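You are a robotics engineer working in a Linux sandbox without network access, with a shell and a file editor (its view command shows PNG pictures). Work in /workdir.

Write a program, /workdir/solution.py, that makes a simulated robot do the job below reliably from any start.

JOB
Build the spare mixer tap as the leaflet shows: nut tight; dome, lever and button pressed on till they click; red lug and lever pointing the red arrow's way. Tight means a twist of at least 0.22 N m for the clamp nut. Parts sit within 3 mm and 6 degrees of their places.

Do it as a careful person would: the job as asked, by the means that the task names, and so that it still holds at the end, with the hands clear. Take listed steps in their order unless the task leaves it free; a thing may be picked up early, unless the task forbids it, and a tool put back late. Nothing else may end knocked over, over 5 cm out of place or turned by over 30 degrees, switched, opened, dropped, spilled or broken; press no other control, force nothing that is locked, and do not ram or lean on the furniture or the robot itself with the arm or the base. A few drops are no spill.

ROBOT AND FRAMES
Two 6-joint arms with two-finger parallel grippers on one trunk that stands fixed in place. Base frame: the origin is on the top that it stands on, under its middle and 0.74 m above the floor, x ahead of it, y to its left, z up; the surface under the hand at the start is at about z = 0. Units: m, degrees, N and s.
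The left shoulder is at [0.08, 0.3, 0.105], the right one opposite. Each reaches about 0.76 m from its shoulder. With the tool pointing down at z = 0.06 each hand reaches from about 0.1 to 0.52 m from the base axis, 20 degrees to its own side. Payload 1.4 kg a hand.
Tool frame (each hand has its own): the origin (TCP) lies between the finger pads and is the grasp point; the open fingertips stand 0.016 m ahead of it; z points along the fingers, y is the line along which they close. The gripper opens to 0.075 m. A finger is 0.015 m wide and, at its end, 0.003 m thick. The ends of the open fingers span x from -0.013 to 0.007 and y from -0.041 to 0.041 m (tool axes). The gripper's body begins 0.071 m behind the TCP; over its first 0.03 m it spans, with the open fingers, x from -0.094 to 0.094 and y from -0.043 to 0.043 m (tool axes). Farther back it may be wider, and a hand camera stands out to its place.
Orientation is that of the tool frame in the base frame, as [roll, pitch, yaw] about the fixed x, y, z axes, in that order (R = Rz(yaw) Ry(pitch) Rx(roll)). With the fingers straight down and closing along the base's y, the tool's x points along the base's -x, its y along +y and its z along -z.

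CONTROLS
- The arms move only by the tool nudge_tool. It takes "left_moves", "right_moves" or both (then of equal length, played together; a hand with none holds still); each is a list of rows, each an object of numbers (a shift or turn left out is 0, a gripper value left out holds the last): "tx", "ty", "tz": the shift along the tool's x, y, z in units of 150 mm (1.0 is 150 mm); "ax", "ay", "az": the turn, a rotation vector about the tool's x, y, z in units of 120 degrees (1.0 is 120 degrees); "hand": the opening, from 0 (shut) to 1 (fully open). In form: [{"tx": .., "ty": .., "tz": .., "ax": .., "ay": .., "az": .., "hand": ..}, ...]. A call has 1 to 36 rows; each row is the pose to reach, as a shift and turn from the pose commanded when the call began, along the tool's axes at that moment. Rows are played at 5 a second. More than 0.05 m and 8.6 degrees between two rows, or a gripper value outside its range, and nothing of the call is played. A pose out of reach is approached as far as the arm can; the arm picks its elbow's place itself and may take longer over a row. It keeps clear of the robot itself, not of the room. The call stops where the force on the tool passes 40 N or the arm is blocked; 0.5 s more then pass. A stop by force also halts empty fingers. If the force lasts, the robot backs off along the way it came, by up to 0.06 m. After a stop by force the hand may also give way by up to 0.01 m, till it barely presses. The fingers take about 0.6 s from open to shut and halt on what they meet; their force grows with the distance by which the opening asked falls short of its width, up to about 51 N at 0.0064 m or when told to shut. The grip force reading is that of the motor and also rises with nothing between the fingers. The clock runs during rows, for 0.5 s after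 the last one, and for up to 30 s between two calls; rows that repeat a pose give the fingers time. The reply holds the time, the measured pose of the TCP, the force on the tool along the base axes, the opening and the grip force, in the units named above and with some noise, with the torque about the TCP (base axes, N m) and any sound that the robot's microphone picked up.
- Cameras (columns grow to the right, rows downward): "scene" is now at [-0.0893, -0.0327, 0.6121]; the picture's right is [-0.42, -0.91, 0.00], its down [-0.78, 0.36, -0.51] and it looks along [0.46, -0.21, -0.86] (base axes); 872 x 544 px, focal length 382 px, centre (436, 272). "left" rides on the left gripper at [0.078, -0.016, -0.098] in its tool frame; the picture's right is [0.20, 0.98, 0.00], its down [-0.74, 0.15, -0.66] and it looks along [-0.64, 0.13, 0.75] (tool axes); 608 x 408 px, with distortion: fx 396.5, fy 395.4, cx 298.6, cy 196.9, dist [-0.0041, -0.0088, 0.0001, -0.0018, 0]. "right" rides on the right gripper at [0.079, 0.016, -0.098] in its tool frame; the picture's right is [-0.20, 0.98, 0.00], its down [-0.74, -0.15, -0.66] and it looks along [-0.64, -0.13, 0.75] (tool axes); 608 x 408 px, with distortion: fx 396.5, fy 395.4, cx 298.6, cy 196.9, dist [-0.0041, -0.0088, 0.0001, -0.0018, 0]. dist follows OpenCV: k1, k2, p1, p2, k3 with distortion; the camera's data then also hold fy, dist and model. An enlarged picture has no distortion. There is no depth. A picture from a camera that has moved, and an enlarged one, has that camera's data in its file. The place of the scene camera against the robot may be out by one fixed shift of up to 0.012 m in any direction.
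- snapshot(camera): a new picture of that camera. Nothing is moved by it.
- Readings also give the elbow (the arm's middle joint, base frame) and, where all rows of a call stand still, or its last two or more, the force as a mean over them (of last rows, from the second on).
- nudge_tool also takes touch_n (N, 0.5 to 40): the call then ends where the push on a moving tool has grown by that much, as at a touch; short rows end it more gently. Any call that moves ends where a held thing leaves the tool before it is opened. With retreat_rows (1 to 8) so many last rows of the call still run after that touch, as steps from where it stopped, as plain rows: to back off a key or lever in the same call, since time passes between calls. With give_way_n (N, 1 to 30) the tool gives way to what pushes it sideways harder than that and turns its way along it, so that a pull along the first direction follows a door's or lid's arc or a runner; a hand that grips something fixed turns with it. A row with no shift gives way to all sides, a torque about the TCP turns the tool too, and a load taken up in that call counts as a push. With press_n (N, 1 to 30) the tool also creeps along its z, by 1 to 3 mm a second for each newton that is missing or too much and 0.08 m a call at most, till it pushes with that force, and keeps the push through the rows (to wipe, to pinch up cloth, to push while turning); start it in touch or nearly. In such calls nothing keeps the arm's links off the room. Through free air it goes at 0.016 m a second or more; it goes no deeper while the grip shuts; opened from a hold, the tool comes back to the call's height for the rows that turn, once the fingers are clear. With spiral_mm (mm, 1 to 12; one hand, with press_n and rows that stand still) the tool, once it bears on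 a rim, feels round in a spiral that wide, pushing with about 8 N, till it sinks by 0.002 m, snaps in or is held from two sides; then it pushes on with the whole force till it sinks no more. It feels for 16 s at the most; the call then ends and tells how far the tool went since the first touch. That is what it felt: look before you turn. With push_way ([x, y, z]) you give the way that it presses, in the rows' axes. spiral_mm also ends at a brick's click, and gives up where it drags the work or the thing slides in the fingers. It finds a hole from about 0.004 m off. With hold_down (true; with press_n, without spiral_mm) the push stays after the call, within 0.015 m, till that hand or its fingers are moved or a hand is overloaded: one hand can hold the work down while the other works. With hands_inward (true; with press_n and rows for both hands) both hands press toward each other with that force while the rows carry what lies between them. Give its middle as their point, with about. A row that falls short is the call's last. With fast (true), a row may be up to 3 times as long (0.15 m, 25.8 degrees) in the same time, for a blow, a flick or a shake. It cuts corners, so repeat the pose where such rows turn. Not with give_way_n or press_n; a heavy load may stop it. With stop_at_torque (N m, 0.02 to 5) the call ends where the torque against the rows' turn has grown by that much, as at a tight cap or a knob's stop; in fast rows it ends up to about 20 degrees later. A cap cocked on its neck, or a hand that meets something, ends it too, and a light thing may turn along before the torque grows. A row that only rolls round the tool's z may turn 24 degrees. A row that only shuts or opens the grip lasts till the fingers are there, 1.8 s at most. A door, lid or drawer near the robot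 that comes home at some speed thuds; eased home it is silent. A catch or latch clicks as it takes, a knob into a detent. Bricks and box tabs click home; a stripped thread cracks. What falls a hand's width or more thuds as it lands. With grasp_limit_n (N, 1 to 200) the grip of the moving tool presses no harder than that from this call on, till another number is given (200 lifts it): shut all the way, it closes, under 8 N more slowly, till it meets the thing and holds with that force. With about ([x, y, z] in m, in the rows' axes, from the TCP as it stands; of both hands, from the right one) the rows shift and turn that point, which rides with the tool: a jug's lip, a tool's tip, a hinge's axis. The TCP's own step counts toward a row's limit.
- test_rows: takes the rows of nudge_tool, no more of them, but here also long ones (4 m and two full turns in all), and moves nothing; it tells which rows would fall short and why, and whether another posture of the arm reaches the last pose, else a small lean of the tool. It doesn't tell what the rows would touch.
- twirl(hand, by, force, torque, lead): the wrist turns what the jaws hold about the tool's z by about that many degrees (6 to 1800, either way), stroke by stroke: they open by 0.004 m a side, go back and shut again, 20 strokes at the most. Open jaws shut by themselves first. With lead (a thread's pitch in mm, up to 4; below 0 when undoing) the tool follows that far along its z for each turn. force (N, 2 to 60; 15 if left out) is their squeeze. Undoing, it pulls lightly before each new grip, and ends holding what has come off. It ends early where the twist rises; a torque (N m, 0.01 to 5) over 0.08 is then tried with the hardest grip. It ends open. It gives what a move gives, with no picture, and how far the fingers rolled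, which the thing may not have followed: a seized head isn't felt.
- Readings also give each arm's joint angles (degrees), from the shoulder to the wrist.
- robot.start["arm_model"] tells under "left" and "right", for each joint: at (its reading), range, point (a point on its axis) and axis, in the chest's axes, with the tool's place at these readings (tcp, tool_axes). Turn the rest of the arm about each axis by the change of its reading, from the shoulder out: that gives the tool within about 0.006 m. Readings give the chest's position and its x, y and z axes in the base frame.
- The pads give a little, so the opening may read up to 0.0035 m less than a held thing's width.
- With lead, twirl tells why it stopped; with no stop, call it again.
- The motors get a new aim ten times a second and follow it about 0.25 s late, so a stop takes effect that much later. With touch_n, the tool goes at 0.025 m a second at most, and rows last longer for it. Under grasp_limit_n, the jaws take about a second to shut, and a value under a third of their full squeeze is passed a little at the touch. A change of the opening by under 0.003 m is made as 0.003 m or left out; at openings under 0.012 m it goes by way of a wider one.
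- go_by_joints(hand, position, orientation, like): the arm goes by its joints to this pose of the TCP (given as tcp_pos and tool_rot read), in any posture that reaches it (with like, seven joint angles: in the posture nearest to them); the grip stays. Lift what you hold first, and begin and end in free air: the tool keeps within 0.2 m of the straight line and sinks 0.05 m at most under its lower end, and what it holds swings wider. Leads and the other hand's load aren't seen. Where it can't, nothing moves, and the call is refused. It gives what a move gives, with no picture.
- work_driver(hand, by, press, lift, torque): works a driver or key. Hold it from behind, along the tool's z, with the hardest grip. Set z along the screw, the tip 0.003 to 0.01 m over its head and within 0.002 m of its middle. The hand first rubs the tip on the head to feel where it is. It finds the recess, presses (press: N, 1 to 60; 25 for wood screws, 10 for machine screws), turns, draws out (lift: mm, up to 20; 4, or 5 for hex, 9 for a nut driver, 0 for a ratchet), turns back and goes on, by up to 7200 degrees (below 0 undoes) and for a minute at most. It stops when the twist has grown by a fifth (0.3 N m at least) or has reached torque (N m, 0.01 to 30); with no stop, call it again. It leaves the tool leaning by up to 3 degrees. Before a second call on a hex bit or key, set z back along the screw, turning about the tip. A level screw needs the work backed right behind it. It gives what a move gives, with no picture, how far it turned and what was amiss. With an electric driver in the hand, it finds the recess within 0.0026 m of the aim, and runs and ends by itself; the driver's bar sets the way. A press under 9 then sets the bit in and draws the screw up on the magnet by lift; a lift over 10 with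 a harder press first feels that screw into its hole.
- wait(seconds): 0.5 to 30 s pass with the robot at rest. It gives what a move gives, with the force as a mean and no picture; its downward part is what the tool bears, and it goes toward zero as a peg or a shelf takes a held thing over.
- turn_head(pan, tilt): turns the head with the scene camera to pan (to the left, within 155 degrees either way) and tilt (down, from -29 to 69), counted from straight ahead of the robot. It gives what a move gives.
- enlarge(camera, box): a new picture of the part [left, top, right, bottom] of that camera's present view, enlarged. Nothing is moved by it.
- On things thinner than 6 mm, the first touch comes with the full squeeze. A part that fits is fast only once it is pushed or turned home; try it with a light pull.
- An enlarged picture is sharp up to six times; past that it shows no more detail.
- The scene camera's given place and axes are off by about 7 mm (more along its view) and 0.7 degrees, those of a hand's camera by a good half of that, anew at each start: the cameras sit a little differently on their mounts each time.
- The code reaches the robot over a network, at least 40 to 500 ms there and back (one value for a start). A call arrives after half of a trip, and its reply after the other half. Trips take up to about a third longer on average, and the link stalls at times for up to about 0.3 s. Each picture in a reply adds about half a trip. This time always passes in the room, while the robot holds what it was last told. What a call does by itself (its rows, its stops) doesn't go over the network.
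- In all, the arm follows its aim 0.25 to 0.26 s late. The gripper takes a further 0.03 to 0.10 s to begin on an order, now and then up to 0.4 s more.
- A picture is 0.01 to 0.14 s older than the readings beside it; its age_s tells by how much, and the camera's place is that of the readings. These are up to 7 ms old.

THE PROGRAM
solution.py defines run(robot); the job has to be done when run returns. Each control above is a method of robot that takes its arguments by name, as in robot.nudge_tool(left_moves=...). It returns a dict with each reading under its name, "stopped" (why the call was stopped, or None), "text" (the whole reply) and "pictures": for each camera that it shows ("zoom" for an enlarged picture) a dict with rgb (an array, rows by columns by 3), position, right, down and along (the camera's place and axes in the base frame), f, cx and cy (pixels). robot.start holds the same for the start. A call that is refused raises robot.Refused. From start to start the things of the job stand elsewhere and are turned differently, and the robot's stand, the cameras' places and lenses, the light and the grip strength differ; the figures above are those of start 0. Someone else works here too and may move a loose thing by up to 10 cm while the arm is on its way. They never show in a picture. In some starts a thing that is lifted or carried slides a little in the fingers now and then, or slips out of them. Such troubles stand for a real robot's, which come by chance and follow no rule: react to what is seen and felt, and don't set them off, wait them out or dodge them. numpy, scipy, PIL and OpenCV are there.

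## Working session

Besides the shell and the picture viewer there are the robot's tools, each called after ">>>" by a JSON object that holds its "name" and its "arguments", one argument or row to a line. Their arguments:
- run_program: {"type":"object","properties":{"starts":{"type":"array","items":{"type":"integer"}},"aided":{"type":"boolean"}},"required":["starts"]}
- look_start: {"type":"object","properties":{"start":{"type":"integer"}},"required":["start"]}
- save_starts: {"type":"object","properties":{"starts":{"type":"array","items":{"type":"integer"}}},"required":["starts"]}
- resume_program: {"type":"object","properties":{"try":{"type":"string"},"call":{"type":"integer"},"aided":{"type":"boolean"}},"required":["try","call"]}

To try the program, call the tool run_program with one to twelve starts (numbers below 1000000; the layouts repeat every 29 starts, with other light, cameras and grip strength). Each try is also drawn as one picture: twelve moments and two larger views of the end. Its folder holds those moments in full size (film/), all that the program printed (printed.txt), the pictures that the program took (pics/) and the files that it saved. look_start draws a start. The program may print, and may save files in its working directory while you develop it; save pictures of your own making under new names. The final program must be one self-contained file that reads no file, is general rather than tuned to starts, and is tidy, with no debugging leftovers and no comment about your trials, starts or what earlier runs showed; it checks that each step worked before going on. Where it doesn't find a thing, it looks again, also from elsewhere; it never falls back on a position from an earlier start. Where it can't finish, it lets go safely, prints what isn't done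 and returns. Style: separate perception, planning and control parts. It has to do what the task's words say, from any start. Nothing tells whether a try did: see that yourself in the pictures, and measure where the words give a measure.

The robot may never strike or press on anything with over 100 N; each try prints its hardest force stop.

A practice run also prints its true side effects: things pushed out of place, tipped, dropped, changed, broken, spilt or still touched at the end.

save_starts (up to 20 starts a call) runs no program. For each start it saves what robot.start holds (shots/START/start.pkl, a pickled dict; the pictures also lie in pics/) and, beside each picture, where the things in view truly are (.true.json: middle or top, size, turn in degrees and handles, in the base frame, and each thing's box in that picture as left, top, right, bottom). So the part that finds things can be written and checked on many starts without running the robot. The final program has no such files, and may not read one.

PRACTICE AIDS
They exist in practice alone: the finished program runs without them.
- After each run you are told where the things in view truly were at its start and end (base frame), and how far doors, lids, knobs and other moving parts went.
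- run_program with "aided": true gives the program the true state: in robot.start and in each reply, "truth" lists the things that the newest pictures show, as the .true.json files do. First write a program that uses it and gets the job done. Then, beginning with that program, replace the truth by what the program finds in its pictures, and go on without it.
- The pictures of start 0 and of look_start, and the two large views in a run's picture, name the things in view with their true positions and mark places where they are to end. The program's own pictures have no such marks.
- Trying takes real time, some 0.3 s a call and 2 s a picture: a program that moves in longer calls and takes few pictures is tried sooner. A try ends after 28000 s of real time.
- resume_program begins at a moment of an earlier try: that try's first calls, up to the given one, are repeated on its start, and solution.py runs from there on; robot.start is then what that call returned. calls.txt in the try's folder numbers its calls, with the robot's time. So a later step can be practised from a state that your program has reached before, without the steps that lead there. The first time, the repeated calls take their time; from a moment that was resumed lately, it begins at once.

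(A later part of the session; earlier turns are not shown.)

View /tmp/m0.png

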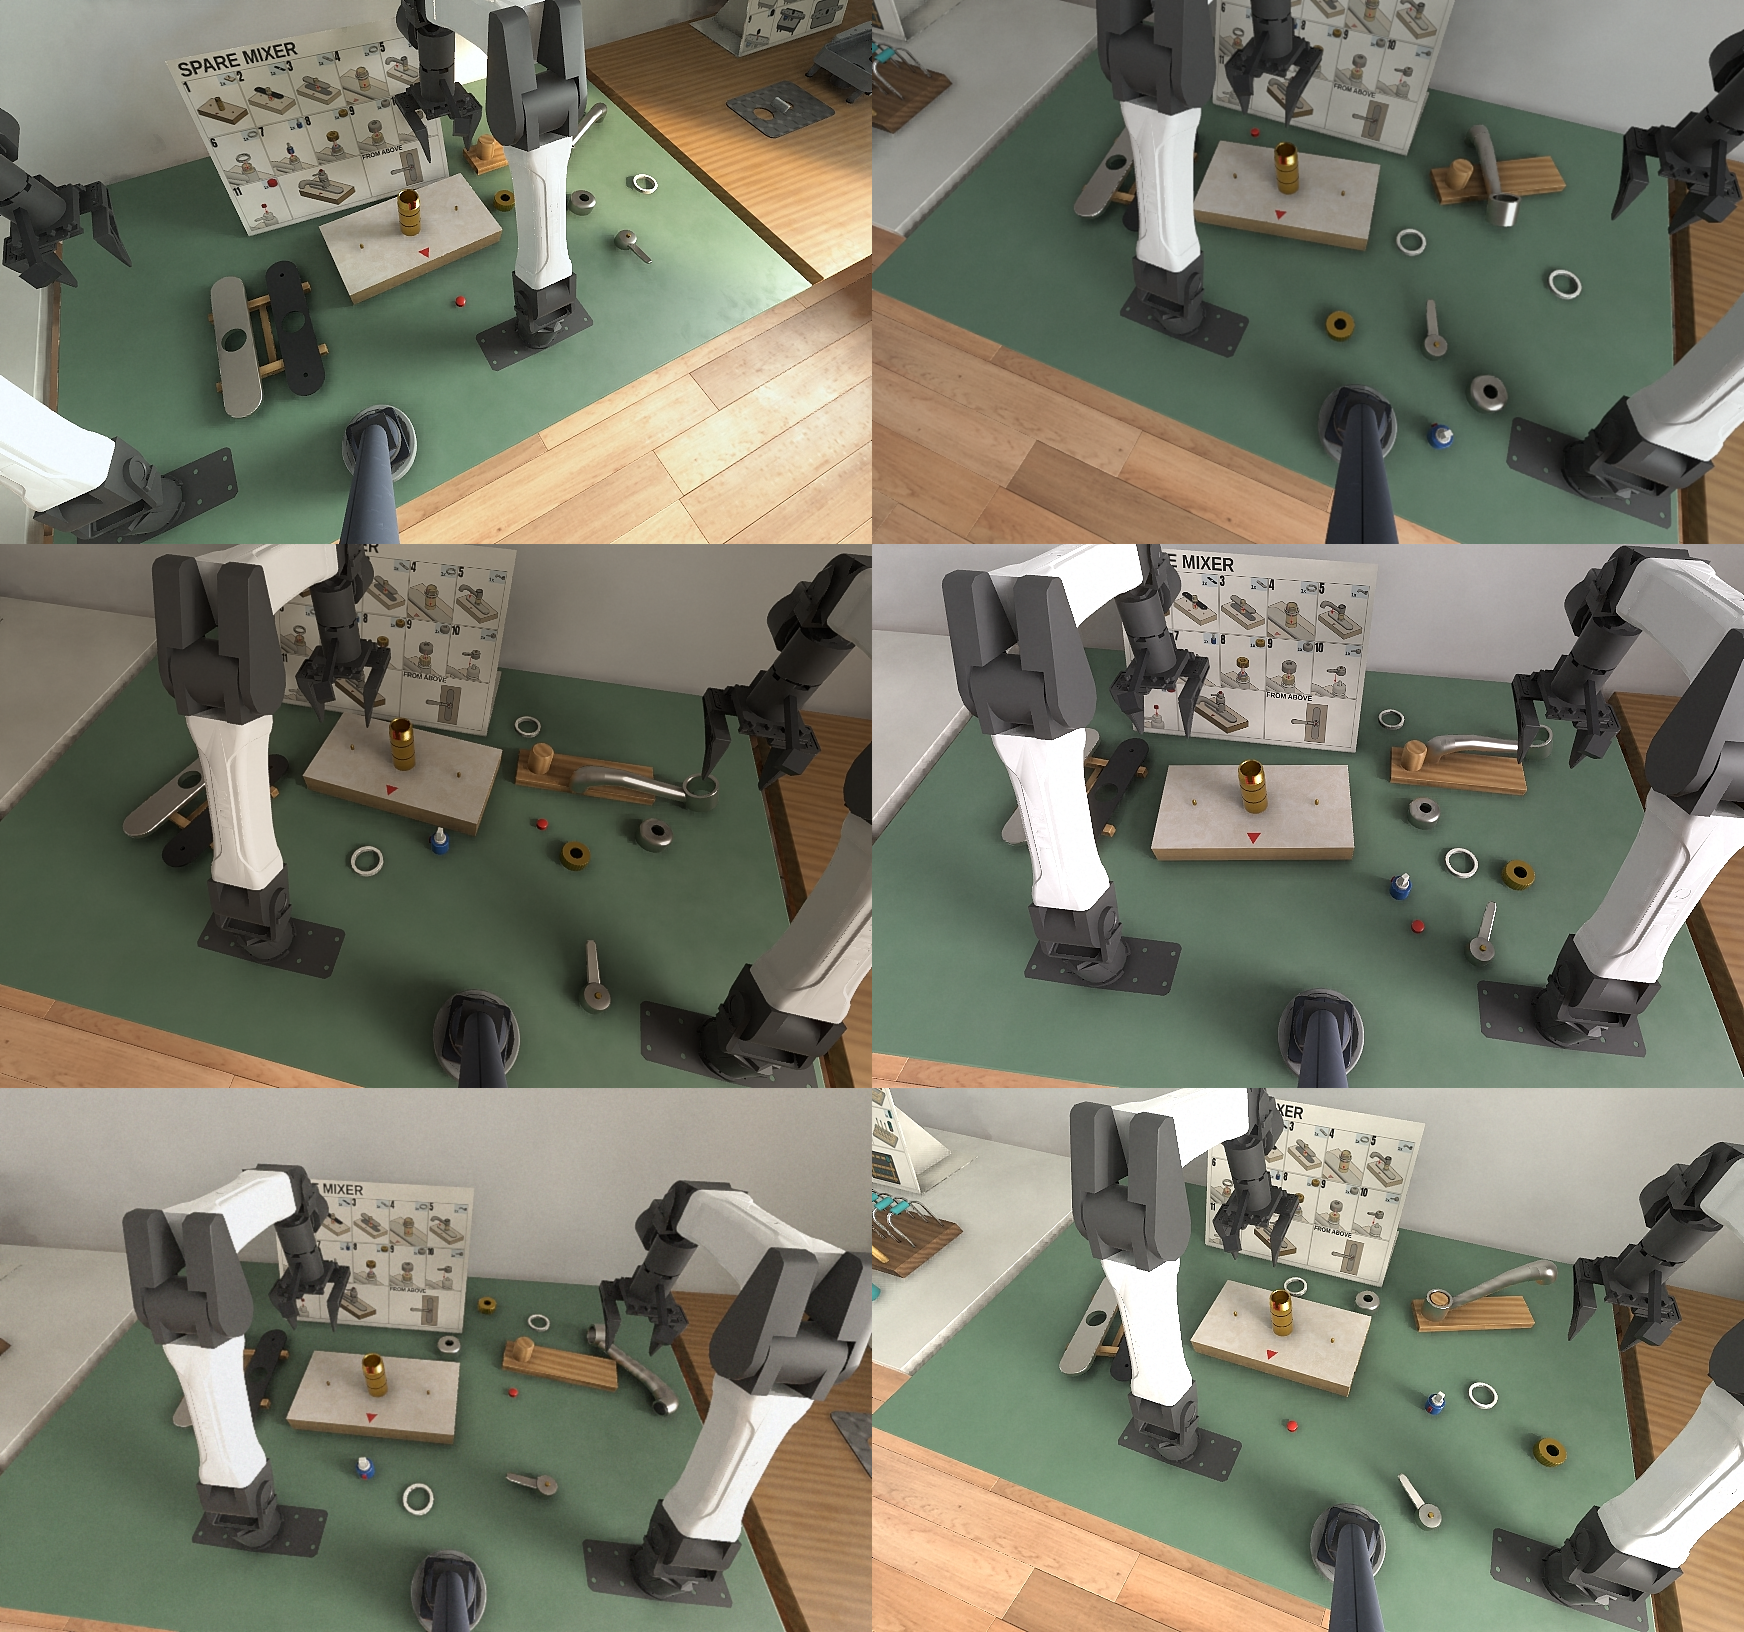

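View /tmp/m6.png

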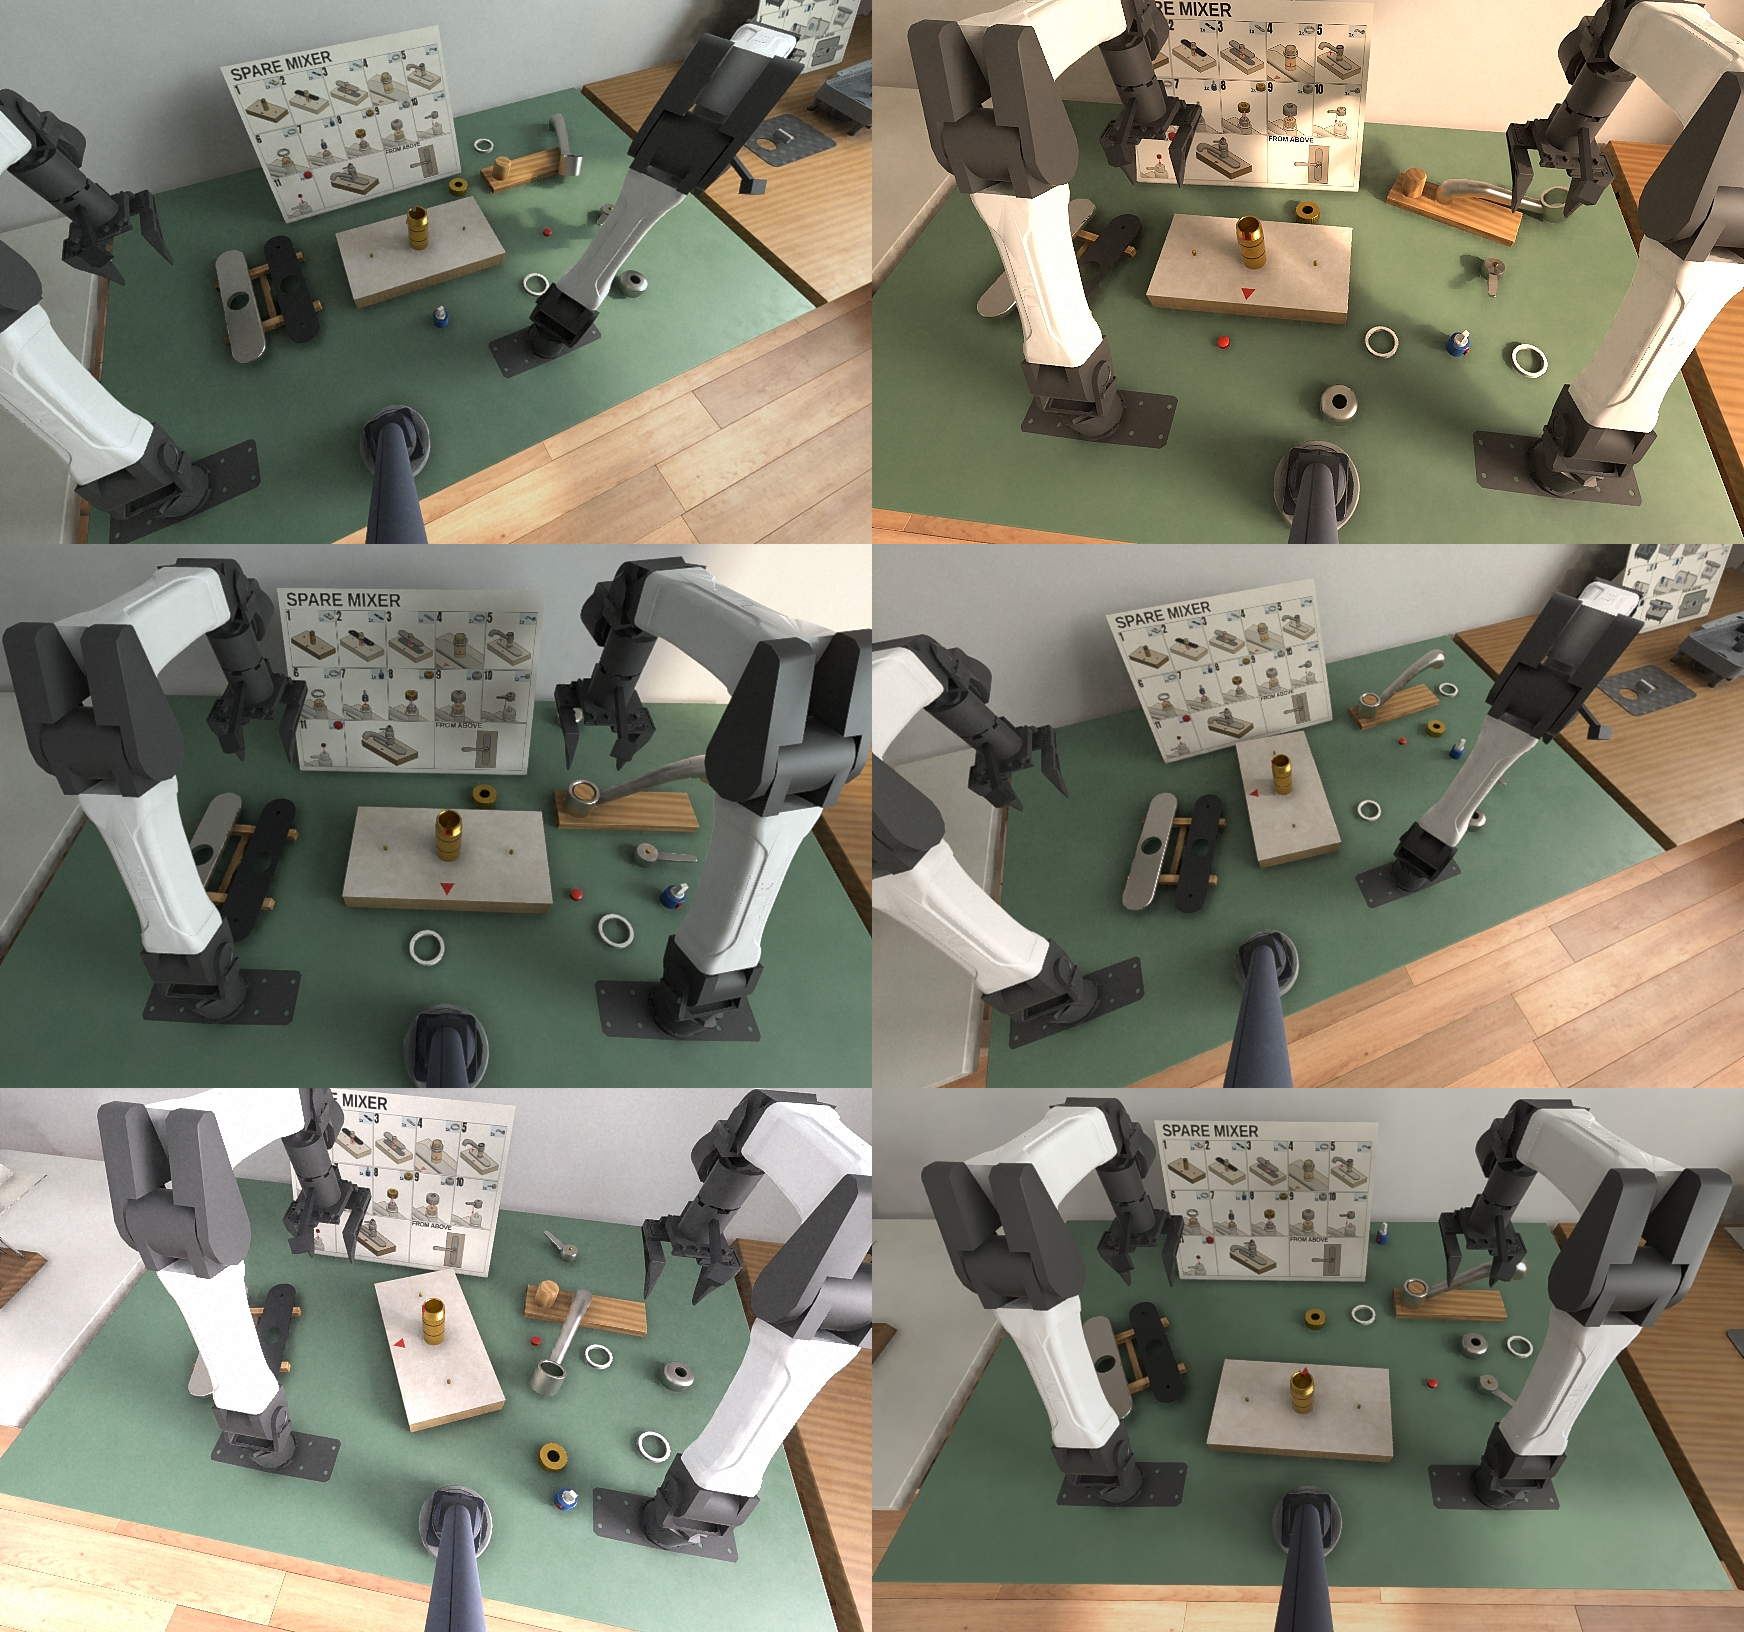

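```bash
cd /workdir; python3 - <<'EOF'
import json, numpy as np
for s in range(29):
    T={}
    for c in ('scene','left','right'):
        for th in json.load(open(f'shots/{s}/pics/000_{c}.true.json'))['things']:
            T[(th['name'],tuple(th['centre']))]=th
    def g(n): return [t for k,t in T.items() if k[0]==n]
    def f(n,yaw=False,z=False): return n.split()[-1][:5]+' '+'|'.join('%.2f,%.2f'%tuple(t['centre'][:2])+(',%.3f'%t['centre'][2] if z else '')+(' y%d t%d'%(t['yaw'],t['tilt']) if yaw else '') for t in g(n))
    print(s,f('mixer tap body',1),f('deck gasket',1),f('deck plate'),f('swivel spout',1,1),f('spout stand',1),f('leaflet'))
    print('      ',f('bearing ring'),f('tap cartridge'),f('clamp nut'),f('dome cover'),f('steel lever',1),f('lever button'), set(k[0] for k in T if T[k]['tilt']>0))
EOF
```

```text
0 body 0.32,-0.18 y-88 t0 gaske 0.24,0.07 y-3 t0 plate 0.24,0.16 spout 0.42,-0.65,0.023 y26 t30 stand 0.45,-0.49 y-90 t0 leafl 0.54,-0.12
       ring 0.24,-0.69 cartr 0.64,-0.42 nut 0.32,-0.39 cover 0.25,-0.53 lever 0.12,-0.55 y-99 t0 butto 0.16,-0.21 {'swivel spout'}
1 body 0.33,0.23 y-81 t0 gaske 0.29,0.47 y6 t0 plate 0.28,0.56 spout 0.50,-0.09,0.028 y112 t33 stand 0.50,-0.11 y-61 t0 leafl 0.60,0.27
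       ring 0.32,0.00|0.33,-0.25 cartr 0.03,-0.11 nut 0.13,0.07 cover 0.11,-0.16 lever 0.17,-0.07 y112 t0 butto 0.46,0.36 {'swivel spout'}
2 body 0.38,0.19 y-96 t0 gaske 0.25,0.46 y-19 t0 plate 0.28,0.54 spout 0.43,-0.20,0.031 y-174 t25 stand 0.45,-0.11 y-88 t0 leafl 0.60,0.28
       ring 0.55,-0.00|0.20,0.21 cartr 0.26,0.10 nut 0.28,-0.10 cover 0.35,-0.22 lever 0.10,-0.14 y102 t0 butto 0.33,-0.05 {'swivel spout'}
3 body 0.32,0.14 y-83 t0 gaske 0.32,0.39 y-6 t0 plate 0.33,0.48 spout 0.50,-0.24,0.031 y-166 t25 stand 0.45,-0.20 y-90 t0 leafl 0.57,0.19
       ring 0.27,-0.19|0.57,-0.08 cartr 0.21,-0.10 nut 0.26,-0.27 cover 0.35,-0.14 lever 0.15,-0.21 y75 t0 butto 0.16,-0.12 {'swivel spout'}
4 body 0.31,0.16 y-90 t0 gaske 0.33,0.42 y4 t0 plate 0.33,0.51 spout 0.43,-0.34,0.021 y14 t90 stand 0.43,-0.20 y-98 t0 leafl 0.60,0.22
       ring 0.56,-0.17|0.13,0.06 cartr 0.16,0.15 nut 0.60,-0.04 cover 0.45,0.04 lever 0.17,-0.12 y177 t0 butto 0.35,-0.10 {'swivel spout'}
5 body 0.31,0.21 y-90 t0 gaske 0.25,0.48 y14 t0 plate 0.23,0.57 spout 0.49,-0.13,0.077 y21 t2 stand 0.49,-0.13 y-69 t0 leafl 0.60,0.27
       ring 0.45,0.24|0.31,-0.17 cartr 0.26,-0.09 nut 0.24,-0.28 cover 0.45,0.08 lever 0.09,-0.09 y143 t0 butto 0.15,0.13 {'swivel spout'}
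6 body 0.32,-0.16 y88 t0 gaske 0.34,0.10 y4 t0 plate 0.34,0.19 spout 0.48,-0.60,0.029 y66 t33 stand 0.45,-0.49 y-90 t0 leafl 
       ring 0.17,-0.34|0.57,-0.43 cartr 0.17,-0.14 nut 0.46,-0.31 cover 0.09,-0.51 lever 0.25,-0.56 y-150 t0 butto 0.27,-0.43 {'swivel spout'}
7 body 0.31,0.13 y-89 t0 gaske 0.27,0.40 y-15 t0 plate 0.29,0.48 spout 0.50,-0.28,0.031 y178 t25 stand 0.48,-0.20 y-110 t0 leafl 0.59,0.19
       ring 0.20,-0.29|0.21,-0.08 cartr 0.21,-0.19 nut 0.44,0.06 cover 0.10,-0.02 lever 0.33,-0.25 y-103 t0 butto 0.18,0.16 {'swivel spout'}
8 body 0.27,0.00 y-90 t0 gaske 0.25,0.30 y-4 t0 plate 0.26,0.39 spout 0.38,-0.30,0.077 y0 t2 stand 0.38,-0.30 y-90 t0 leafl 0.55,0.07
       ring 0.16,-0.24|0.13,0.03 cartr 0.21,-0.34 nut 0.40,-0.06 cover 0.60,-0.24 lever 0.28,-0.34 y-15 t0 butto 0.22,-0.19 {'swivel spout'}
9 body 0.31,-0.13 y173 t0 gaske 0.25,0.06 y-22 t0 plate 0.28,0.15 spout 0.48,-0.50,0.077 y4 t2 stand 0.48,-0.49 y-86 t0 leafl 
       ring 0.49,-0.66|0.22,-0.29 cartr 0.29,-0.55 nut 0.37,-0.55 cover 0.12,-0.48 lever 0.20,-0.60 y-113 t0 butto 0.37,-0.46 {'swivel spout'}
10 body 0.30,0.09 y-154 t0 gaske 0.26,0.39 y12 t0 plate 0.24,0.48 spout 0.35,-0.15,0.031 y72 t25 stand 0.43,-0.19 y-92 t0 leafl 0.59,0.22
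       ring 0.33,-0.22|0.17,-0.30 cartr 0.06,-0.15 nut 0.13,-0.14 cover 0.31,-0.35 lever 0.60,-0.14 y150 t0 butto 0.34,-0.10 {'swivel spout'}
11 body 0.19,0.01 y87 t0 gaske 0.31,0.30 y27 t0 plate 0.27,0.38 spout 0.44,-0.30,0.077 y-2 t2 stand 0.44,-0.30 y-92 t0 leafl 0.60,0.08
       ring 0.41,-0.12|0.33,-0.42 cartr 0.64,-0.17 nut 0.39,-0.01 cover 0.33,-0.33 lever 0.22,-0.34 y-59 t0 butto 0.25,-0.23 {'swivel spout'}
12 body 0.25,-0.04 y-94 t0 gaske 0.25,0.21 y0 t0 plate 0.25,0.30 spout 0.41,-0.39,0.024 y-89 t31 stand 0.38,-0.38 y-74 t0 leafl 0.55,0.01
       ring 0.17,-0.30|0.04,-0.10 cartr 0.40,-0.03 nut 0.39,-0.16 cover  lever 0.19,-0.54 y-68 t0 butto 0.51,-0.24 {'swivel spout'}
13 body 0.31,0.23 y-88 t0 gaske 0.29,0.48 y-11 t0 plate 0.31,0.57 spout 0.53,-0.08,0.027 y-108 t32 stand 0.53,-0.11 y-69 t0 leafl 0.60,0.27
       ring 0.44,0.19|0.18,0.02 cartr 0.16,-0.18 nut 0.14,0.13 cover 0.31,-0.00 lever 0.13,-0.07 y-67 t0 butto 0.62,-0.08 {'swivel spout'}
14 body 0.32,0.23 y86 t0 gaske 0.36,0.49 y11 t0 plate 0.34,0.58 spout 0.52,-0.09,0.077 y10 t2 stand 0.52,-0.08 y-80 t0 leafl 0.60,0.27
       ring 0.46,0.09|0.22,-0.24 cartr 0.43,-0.03 nut 0.14,-0.04 cover 0.15,0.04 lever 0.11,-0.13 y-159 t0 butto 0.21,0.03 {'swivel spout'}
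15 body 0.31,0.03 y-92 t0 gaske 0.32,0.27 y-6 t0 plate 0.33,0.36 spout 0.62,-0.30,0.023 y31 t30 stand 0.52,-0.30 y-76 t0 leafl 0.59,0.14
       ring 0.20,-0.20|0.23,-0.39 cartr 0.44,-0.05 nut 0.34,-0.23 cover 0.35,-0.38 lever 0.07,-0.10 y-37 t0 butto 0.14,-0.18 {'swivel spout'}
16 body 0.25,0.20 y-144 t0 gaske 0.54,0.30 y-36 t0 plate 0.59,0.38 spout 0.46,0.13,0.023 y133 t30 stand 0.25,-0.17 y-135 t0 leafl 0.62,-0.02
       ring 0.13,-0.10|0.30,0.02 cartr 0.35,-0.21 nut 0.06,0.09 cover 0.23,-0.06 lever -0.02,-0.11 y-136 t0 butto 0.34,-0.30 {'swivel spout'}
17 body 0.24,0.02 y141 t0 gaske 0.32,0.29 y20 t0 plate 0.29,0.38 spout 0.57,-0.33,0.048 y-164 t15 stand 0.52,-0.30 y-92 t0 leafl 0.58,0.12
       ring 0.29,-0.19|0.30,-0.34 cartr 0.20,-0.24 nut 0.39,-0.23 cover 0.31,-0.45 lever 0.39,-0.33 y-174 t0 butto 0.13,-0.20 {'swivel spout'}
18 body 0.31,0.20 y-95 t0 gaske 0.23,0.47 y-21 t0 plate 0.26,0.55 spout 0.48,-0.12,0.077 y-24 t2 stand 0.48,-0.11 y-114 t0 leafl 0.56,0.35
       ring 0.23,-0.15|0.35,-0.05 cartr 0.48,0.09 nut 0.36,-0.25 cover 0.31,-0.15 lever 0.14,-0.07 y-90 t0 butto 0.07,0.15 {'swivel spout'}
19 body 0.34,0.00 y-72 t0 gaske 0.27,0.25 y-5 t0 plate 0.28,0.34 spout 0.32,-0.46,0.023 y-8 t30 stand 0.45,-0.29 y-90 t0 leafl 0.59,0.06
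       ring 0.32,-0.23|0.29,-0.33 cartr 0.23,-0.25 nut 0.17,-0.33 cover 0.14,-0.20 lever 0.14,-0.04 y177 t0 butto 0.17,-0.40 {'swivel spout'}
20 body 0.23,0.06 y-5 t0 gaske 0.27,0.28 y-14 t0 plate 0.29,0.36 spout 0.47,-0.31,0.077 y-3 t2 stand 0.47,-0.30 y-93 t0 leafl 0.57,0.09
       ring 0.38,-0.35|0.11,-0.44 cartr 0.21,-0.36 nut 0.41,-0.12 cover 0.37,-0.26 lever 0.24,-0.11 y-97 t0 butto 0.29,-0.18 {'swivel spout'}
21 body 0.32,0.03 y-96 t0 gaske 0.26,0.29 y-9 t0 plate 0.27,0.38 spout 0.54,-0.28,0.031 y-84 t25 stand 0.46,-0.32 y-102 t0 leafl 0.60,0.07
       ring 0.15,-0.10|0.31,-0.21 cartr 0.45,0.08 nut 0.26,-0.30 cover 0.33,-0.49 lever 0.17,-0.45 y-34 t0 butto 0.16,-0.00 {'swivel spout'}
22 body 0.28,0.01 y-38 t0 gaske 0.27,0.29 y-12 t0 plate 0.29,0.38 spout 0.47,-0.23,0.024 y-81 t31 stand 0.45,-0.28 y-89 t0 leafl 0.59,0.15
       ring 0.34,-0.22|0.34,-0.45 cartr 0.33,-0.31 nut 0.15,-0.31 cover 0.53,-0.32 lever 0.22,-0.43 y166 t0 butto 0.18,-0.22 {'swivel spout'}
23 body 0.32,0.11 y-99 t0 gaske 0.25,0.38 y2 t0 plate 0.24,0.47 spout 0.44,-0.22,0.077 y0 t2 stand 0.44,-0.21 y-91 t0 leafl 0.57,0.23
       ring 0.16,-0.12|0.33,-0.39 cartr 0.09,-0.02 nut 0.33,-0.27 cover 0.07,-0.10 lever 0.19,-0.30 y-93 t0 butto 0.57,-0.17 {'swivel spout'}
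24 body 0.32,0.12 y94 t0 gaske 0.36,0.38 y-16 t0 plate 0.38,0.47 spout 0.47,-0.31,0.023 y-29 t30 stand 0.44,-0.22 y-93 t0 leafl 0.60,0.17
       ring 0.31,-0.29|0.46,0.07 cartr 0.18,0.18 nut 0.12,0.02 cover 0.28,-0.10 lever 0.15,-0.17 y-81 t0 butto 0.12,0.13 {'swivel spout'}
25 body 0.31,-0.18 y-86 t0 gaske 0.28,0.07 y25 t0 plate 0.24,0.15 spout 0.50,-0.52,0.077 y-7 t2 stand  leafl 
       ring 0.14,-0.22|0.26,-0.40 cartr 0.26,-0.66 nut 0.45,-0.14 cover 0.16,-0.42 lever 0.36,-0.48 y-148 t0 butto 0.20,-0.62 {'swivel spout'}
26 body 0.27,0.07 y-87 t0 gaske 0.28,0.33 y28 t0 plate 0.24,0.41 spout 0.44,-0.30,0.031 y-168 t25 stand 0.42,-0.25 y-110 t0 leafl 0.54,0.13
       ring 0.11,-0.00|0.19,-0.21 cartr 0.39,0.09 nut 0.08,-0.09 cover 0.25,-0.37 lever  butto 0.27,-0.27 {'swivel spout'}
27 body 0.33,0.20 y-95 t0 gaske 0.25,0.44 y-15 t0 plate 0.27,0.53 spout 0.47,-0.26,0.023 y87 t30 stand 0.49,-0.12 y-90 t0 leafl 0.60,0.27
       ring 0.15,0.18|0.09,0.06 cartr 0.47,0.17 nut 0.37,-0.07 cover 0.40,-0.16 lever 0.17,-0.23 y-163 t0 butto 0.32,-0.13 {'swivel spout'}
28 body 0.31,0.12 y-88 t0 gaske 0.26,0.38 y-19 t0 plate 0.29,0.47 spout 0.51,-0.22,0.077 y-21 t2 stand 0.51,-0.21 y-111 t0 leafl 0.59,0.16
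       ring 0.45,0.12|0.22,-0.28 cartr 0.09,0.01 nut 0.39,-0.14 cover 0.32,-0.28 lever 0.28,-0.36 y81 t0 butto 0.47,-0.06 {'swivel spout'}
```

```bash
cd /workdir; cat > solution.py <<'EOF'
import numpy as np
def run(robot):
    print([m for m in dir(robot) if not m.startswith('_')])
    for box in ([270,35,410,125],[400,35,550,125],[280,110,420,190],[400,110,550,190],[290,165,430,235],[410,165,550,235],[400,250,520,370],[550,200,710,300],[620,280,720,380],[170,240,320,400]):
        r = robot.enlarge(camera='scene', box=box)
        print(r['text'])
        print({k:(v if k!='rgb' else v.shape) for k,v in r['pictures']['zoom'].items()})
EOF
```

```text
(no output)
```

>>> {"name": "run_program", "arguments": {
  "starts": [8],
  "aided": true
}}

```text
start 8: the program ran to its end; ended at 2 s after 10 calls; force stops 0; side effects: none; picture: runs/003_start8/film.png
truly, at the start (base frame, m): mixer tap body middle [0.269, 0.002, 0.064], turned -90.0 degrees; deck gasket middle [0.254, 0.299, 0.016], turned -4.0 degrees; deck plate middle [0.261, 0.39, 0.02], turned -4.0 degrees; bearing ring middle [0.164, -0.242, 0.004], turned -78.0 degrees; swivel spout middle [0.378, -0.304, 0.077], turned 0.0 degrees; bearing ring middle [0.131, 0.029, 0.004], turned 117.0 degrees; tap cartridge middle [0.214, -0.335, 0.026], turned -75.0 degrees; clamp nut middle [0.4, -0.06, 0.009], turned 10.0 degrees; dome cover middle [0.605, -0.237, 0.013], turned -48.0 degrees; steel lever middle [0.282, -0.337, 0.017], turned -15.0 degrees; lever button middle [0.219, -0.194, 0.005], turned -28.0 degrees; spout stand middle [0.378, -0.298, 0.029], turned -90.0 degrees; plate rest middle [0.257, 0.345, 0.007], turned -94.0 degrees; leaflet middle [0.554, 0.07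, 0.133], turned -90.0 degrees
truly, at the end (base frame, m): mixer tap body middle [0.269, 0.002, 0.064], turned -90.0 degrees; deck gasket middle [0.254, 0.299, 0.016], turned -4.0 degrees; deck plate middle [0.261, 0.39, 0.02], turned -4.0 degrees; bearing ring middle [0.164, -0.242, 0.004], turned -78.0 degrees; swivel spout middle [0.378, -0.304, 0.077], turned 0.0 degrees; bearing ring middle [0.131, 0.029, 0.004], turned 117.0 degrees; tap cartridge middle [0.214, -0.335, 0.026], turned -75.0 degrees; clamp nut middle [0.4, -0.06, 0.009], turned 10.0 degrees; dome cover middle [0.605, -0.237, 0.013], turned -48.0 degrees; steel lever middle [0.282, -0.337, 0.017], turned -15.0 degrees; lever button middle [0.219, -0.194, 0.005], turned -28.0 degrees; spout stand middle [0.378, -0.298, 0.029], turned -90.0 degrees; plate rest middle [0.257, 0.345, 0.007], turned -94.0 degrees; leaflet middle [0.554, 0.07, 0.133], turned -90.0 degrees
': 1388.2, 'age_s': 0.039, 'rgb': (544, 872, 3)}
6.23 times; it has an f, cx and cy of its own
{'position': array([-0.0754,  0.0027,  0.6192]), 'right': array([ 0.0319, -0.9995,  0.    ]), 'down': array([-0.811 , -0.0259, -0.5845]), 'along': array([ 0.5842,  0.0186, -0.8114]), 'f': 2703.6, 'cx': 971.7, 'cy': 1031.9, 'age_s': 0.042, 'rgb': (544, 872, 3)}
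5.81 times; it has an f, cx and cy of its own
{'position': array([-0.0754,  0.0027,  0.6192]), 'right': array([ 0.0319, -0.9995,  0.    ]), 'down': array([-0.811 , -0.0259, -0.5845]), 'along': array([ 0.5842,  0.0186, -0.8114]), 'f': 2523.4, 'cx': 209.3, 'cy': 981.2, 'age_s': 0.044, 'rgb': (544, 872, 3)}
6.23 times; it has an f, cx and cy of its own
{'position': array([-0.0754,  0.0027,  0.6192]), 'right': array([ 0.0319, -0.9995,  0.    ]), 'down': array([-0.811 , -0.0259, -0.5845]), 'along': array([ 0.5842,  0.0186, -0.8114]), 'f': 2703.6, 'cx': 909.4, 'cy': 720.5, 'age_s': 0.037, 'rgb': (544, 872, 3)}
6.23 times; it has an f, cx and cy of its own
{'position': array([-0.0754,  0.0027,  0.6192]), 'right': array([ 0.0319, -0.9995,  0.    ]), 'down': array([-0.811 , -0.0259, -0.5845]), 'along': array([ 0.5842,  0.0186, -0.8114]), 'f': 2703.6, 'cx': 161.9, 'cy': 720.5, 'age_s': 0.039, 'rgb': (544, 872, 3)}
4.53 times; it has an f, cx and cy of its own
{'position': array([-0.0754,  0.0027,  0.6192]), 'right': array([ 0.0319, -0.9995,  0.    ]), 'down': array([-0.811 , -0.0259, -0.5845]), 'along': array([ 0.5842,  0.0186, -0.8114]), 'f': 1967.8, 'cx': 327.2, 'cy': 99.7, 'age_s': 0.032, 'rgb': (544, 872, 3)}
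5.44 times; it has an f, cx and cy of its own
{'position': array([-0.0754,  0.0027,  0.6192]), 'right': array([ 0.0319, -0.9995,  0.    ]), 'down': array([-0.811 , -0.0259, -0.5845]), 'along': array([ 0.5842,  0.0186, -0.8114]), 'f': 2361.3, 'cx': -619.4, 'cy': 391.7, 'age_s': 0.034, 'rgb': (544, 872, 3)}
5.44 times; it has an f, cx and cy of its own
{'position': array([-0.0754,  0.0027,  0.6192]), 'right': array([ 0.0319, -0.9995,  0.    ]), 'down': array([-0.811 , -0.0259, -0.5845]), 'along': array([ 0.5842,  0.0186, -0.8114]), 'f': 2361.3, 'cx': -837.0, 'cy': -43.5, 'age_s': 0.027, 'rgb': (544, 872, 3)}
3.40 times; it has an f, cx and cy of its own
{'position': array([-0.0754,  0.0027,  0.6192]), 'right': array([ 0.0319, -0.9995,  0.    ]), 'down': array([-0.811 , -0.0259, -0.5845]), 'along': array([ 0.5842,  0.0186, -0.8114]), 'f': 1475.8, 'cx': 1085.4, 'cy': 108.8, 'age_s': 0.053, 'rgb': (544, 872, 3)}
```

```bash
cd /workdir; ls runs/003_start8 runs/003_start8/pics; cat runs/003_start8/calls.txt; head -3 runs/003_start8/printed.txt | cut -c1-600; python3 - <<'EOF'
from PIL import Image
import glob
fs=sorted(glob.glob('/workdir/runs/003_start8/pics/*zoom.png'))
im=Image.new('RGB',(872*2,544*3))
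for i in range(6): im.paste(Image.open(fs[i]),((i%2)*872,(i//2)*544))
im.save('/tmp/a.png')
im=Image.new('RGB',(872*2,544*2))
for i in range(4): im.paste(Image.open(fs[6+i]),((i%2)*872,(i//2)*544))
im.save('/tmp/b.png')
EOF
```

```text
runs/003_start8:
calls.txt
film
film.png
pics
printed.txt
solution.py

runs/003_start8/pics:
000_left.json
000_left.png
000_right.json
000_right.png
000_scene.json
000_scene.png
001_zoom.json
001_zoom.png
002_zoom.json
002_zoom.png
003_zoom.json
003_zoom.png
004_zoom.json
004_zoom.png
005_zoom.json
005_zoom.png
006_zoom.json
006_zoom.png
007_zoom.json
007_zoom.png
008_zoom.json
008_zoom.png
009_zoom.json
009_zoom.png
010_zoom.json
010_zoom.png
1 0.1 s enlarge
2 0.3 s enlarge
3 0.4 s enlarge
4 0.6 s enlarge
5 0.8 s enlarge
6 0.9 s enlarge
7 1.1 s enlarge
8 1.3 s enlarge
9 1.4 s enlarge
10 1.6 s enlarge
['Refused', 'start']
6.04 times; it has an f, cx and cy of its own
{'position': array([-0.0754,  0.0027,  0.6192]), 'right': array([ 0.0319, -0.9995,  0.    ]), 'down': array([-0.811 , -0.0259, -0.5845]), 'along': array([ 0.5842,  0.0186, -0.8114]), 'f': 2623.7, 'cx': 1016.3, 'cy': 1432.5, 'age_s': 0.037, 'rgb': (544, 872, 3)}
```

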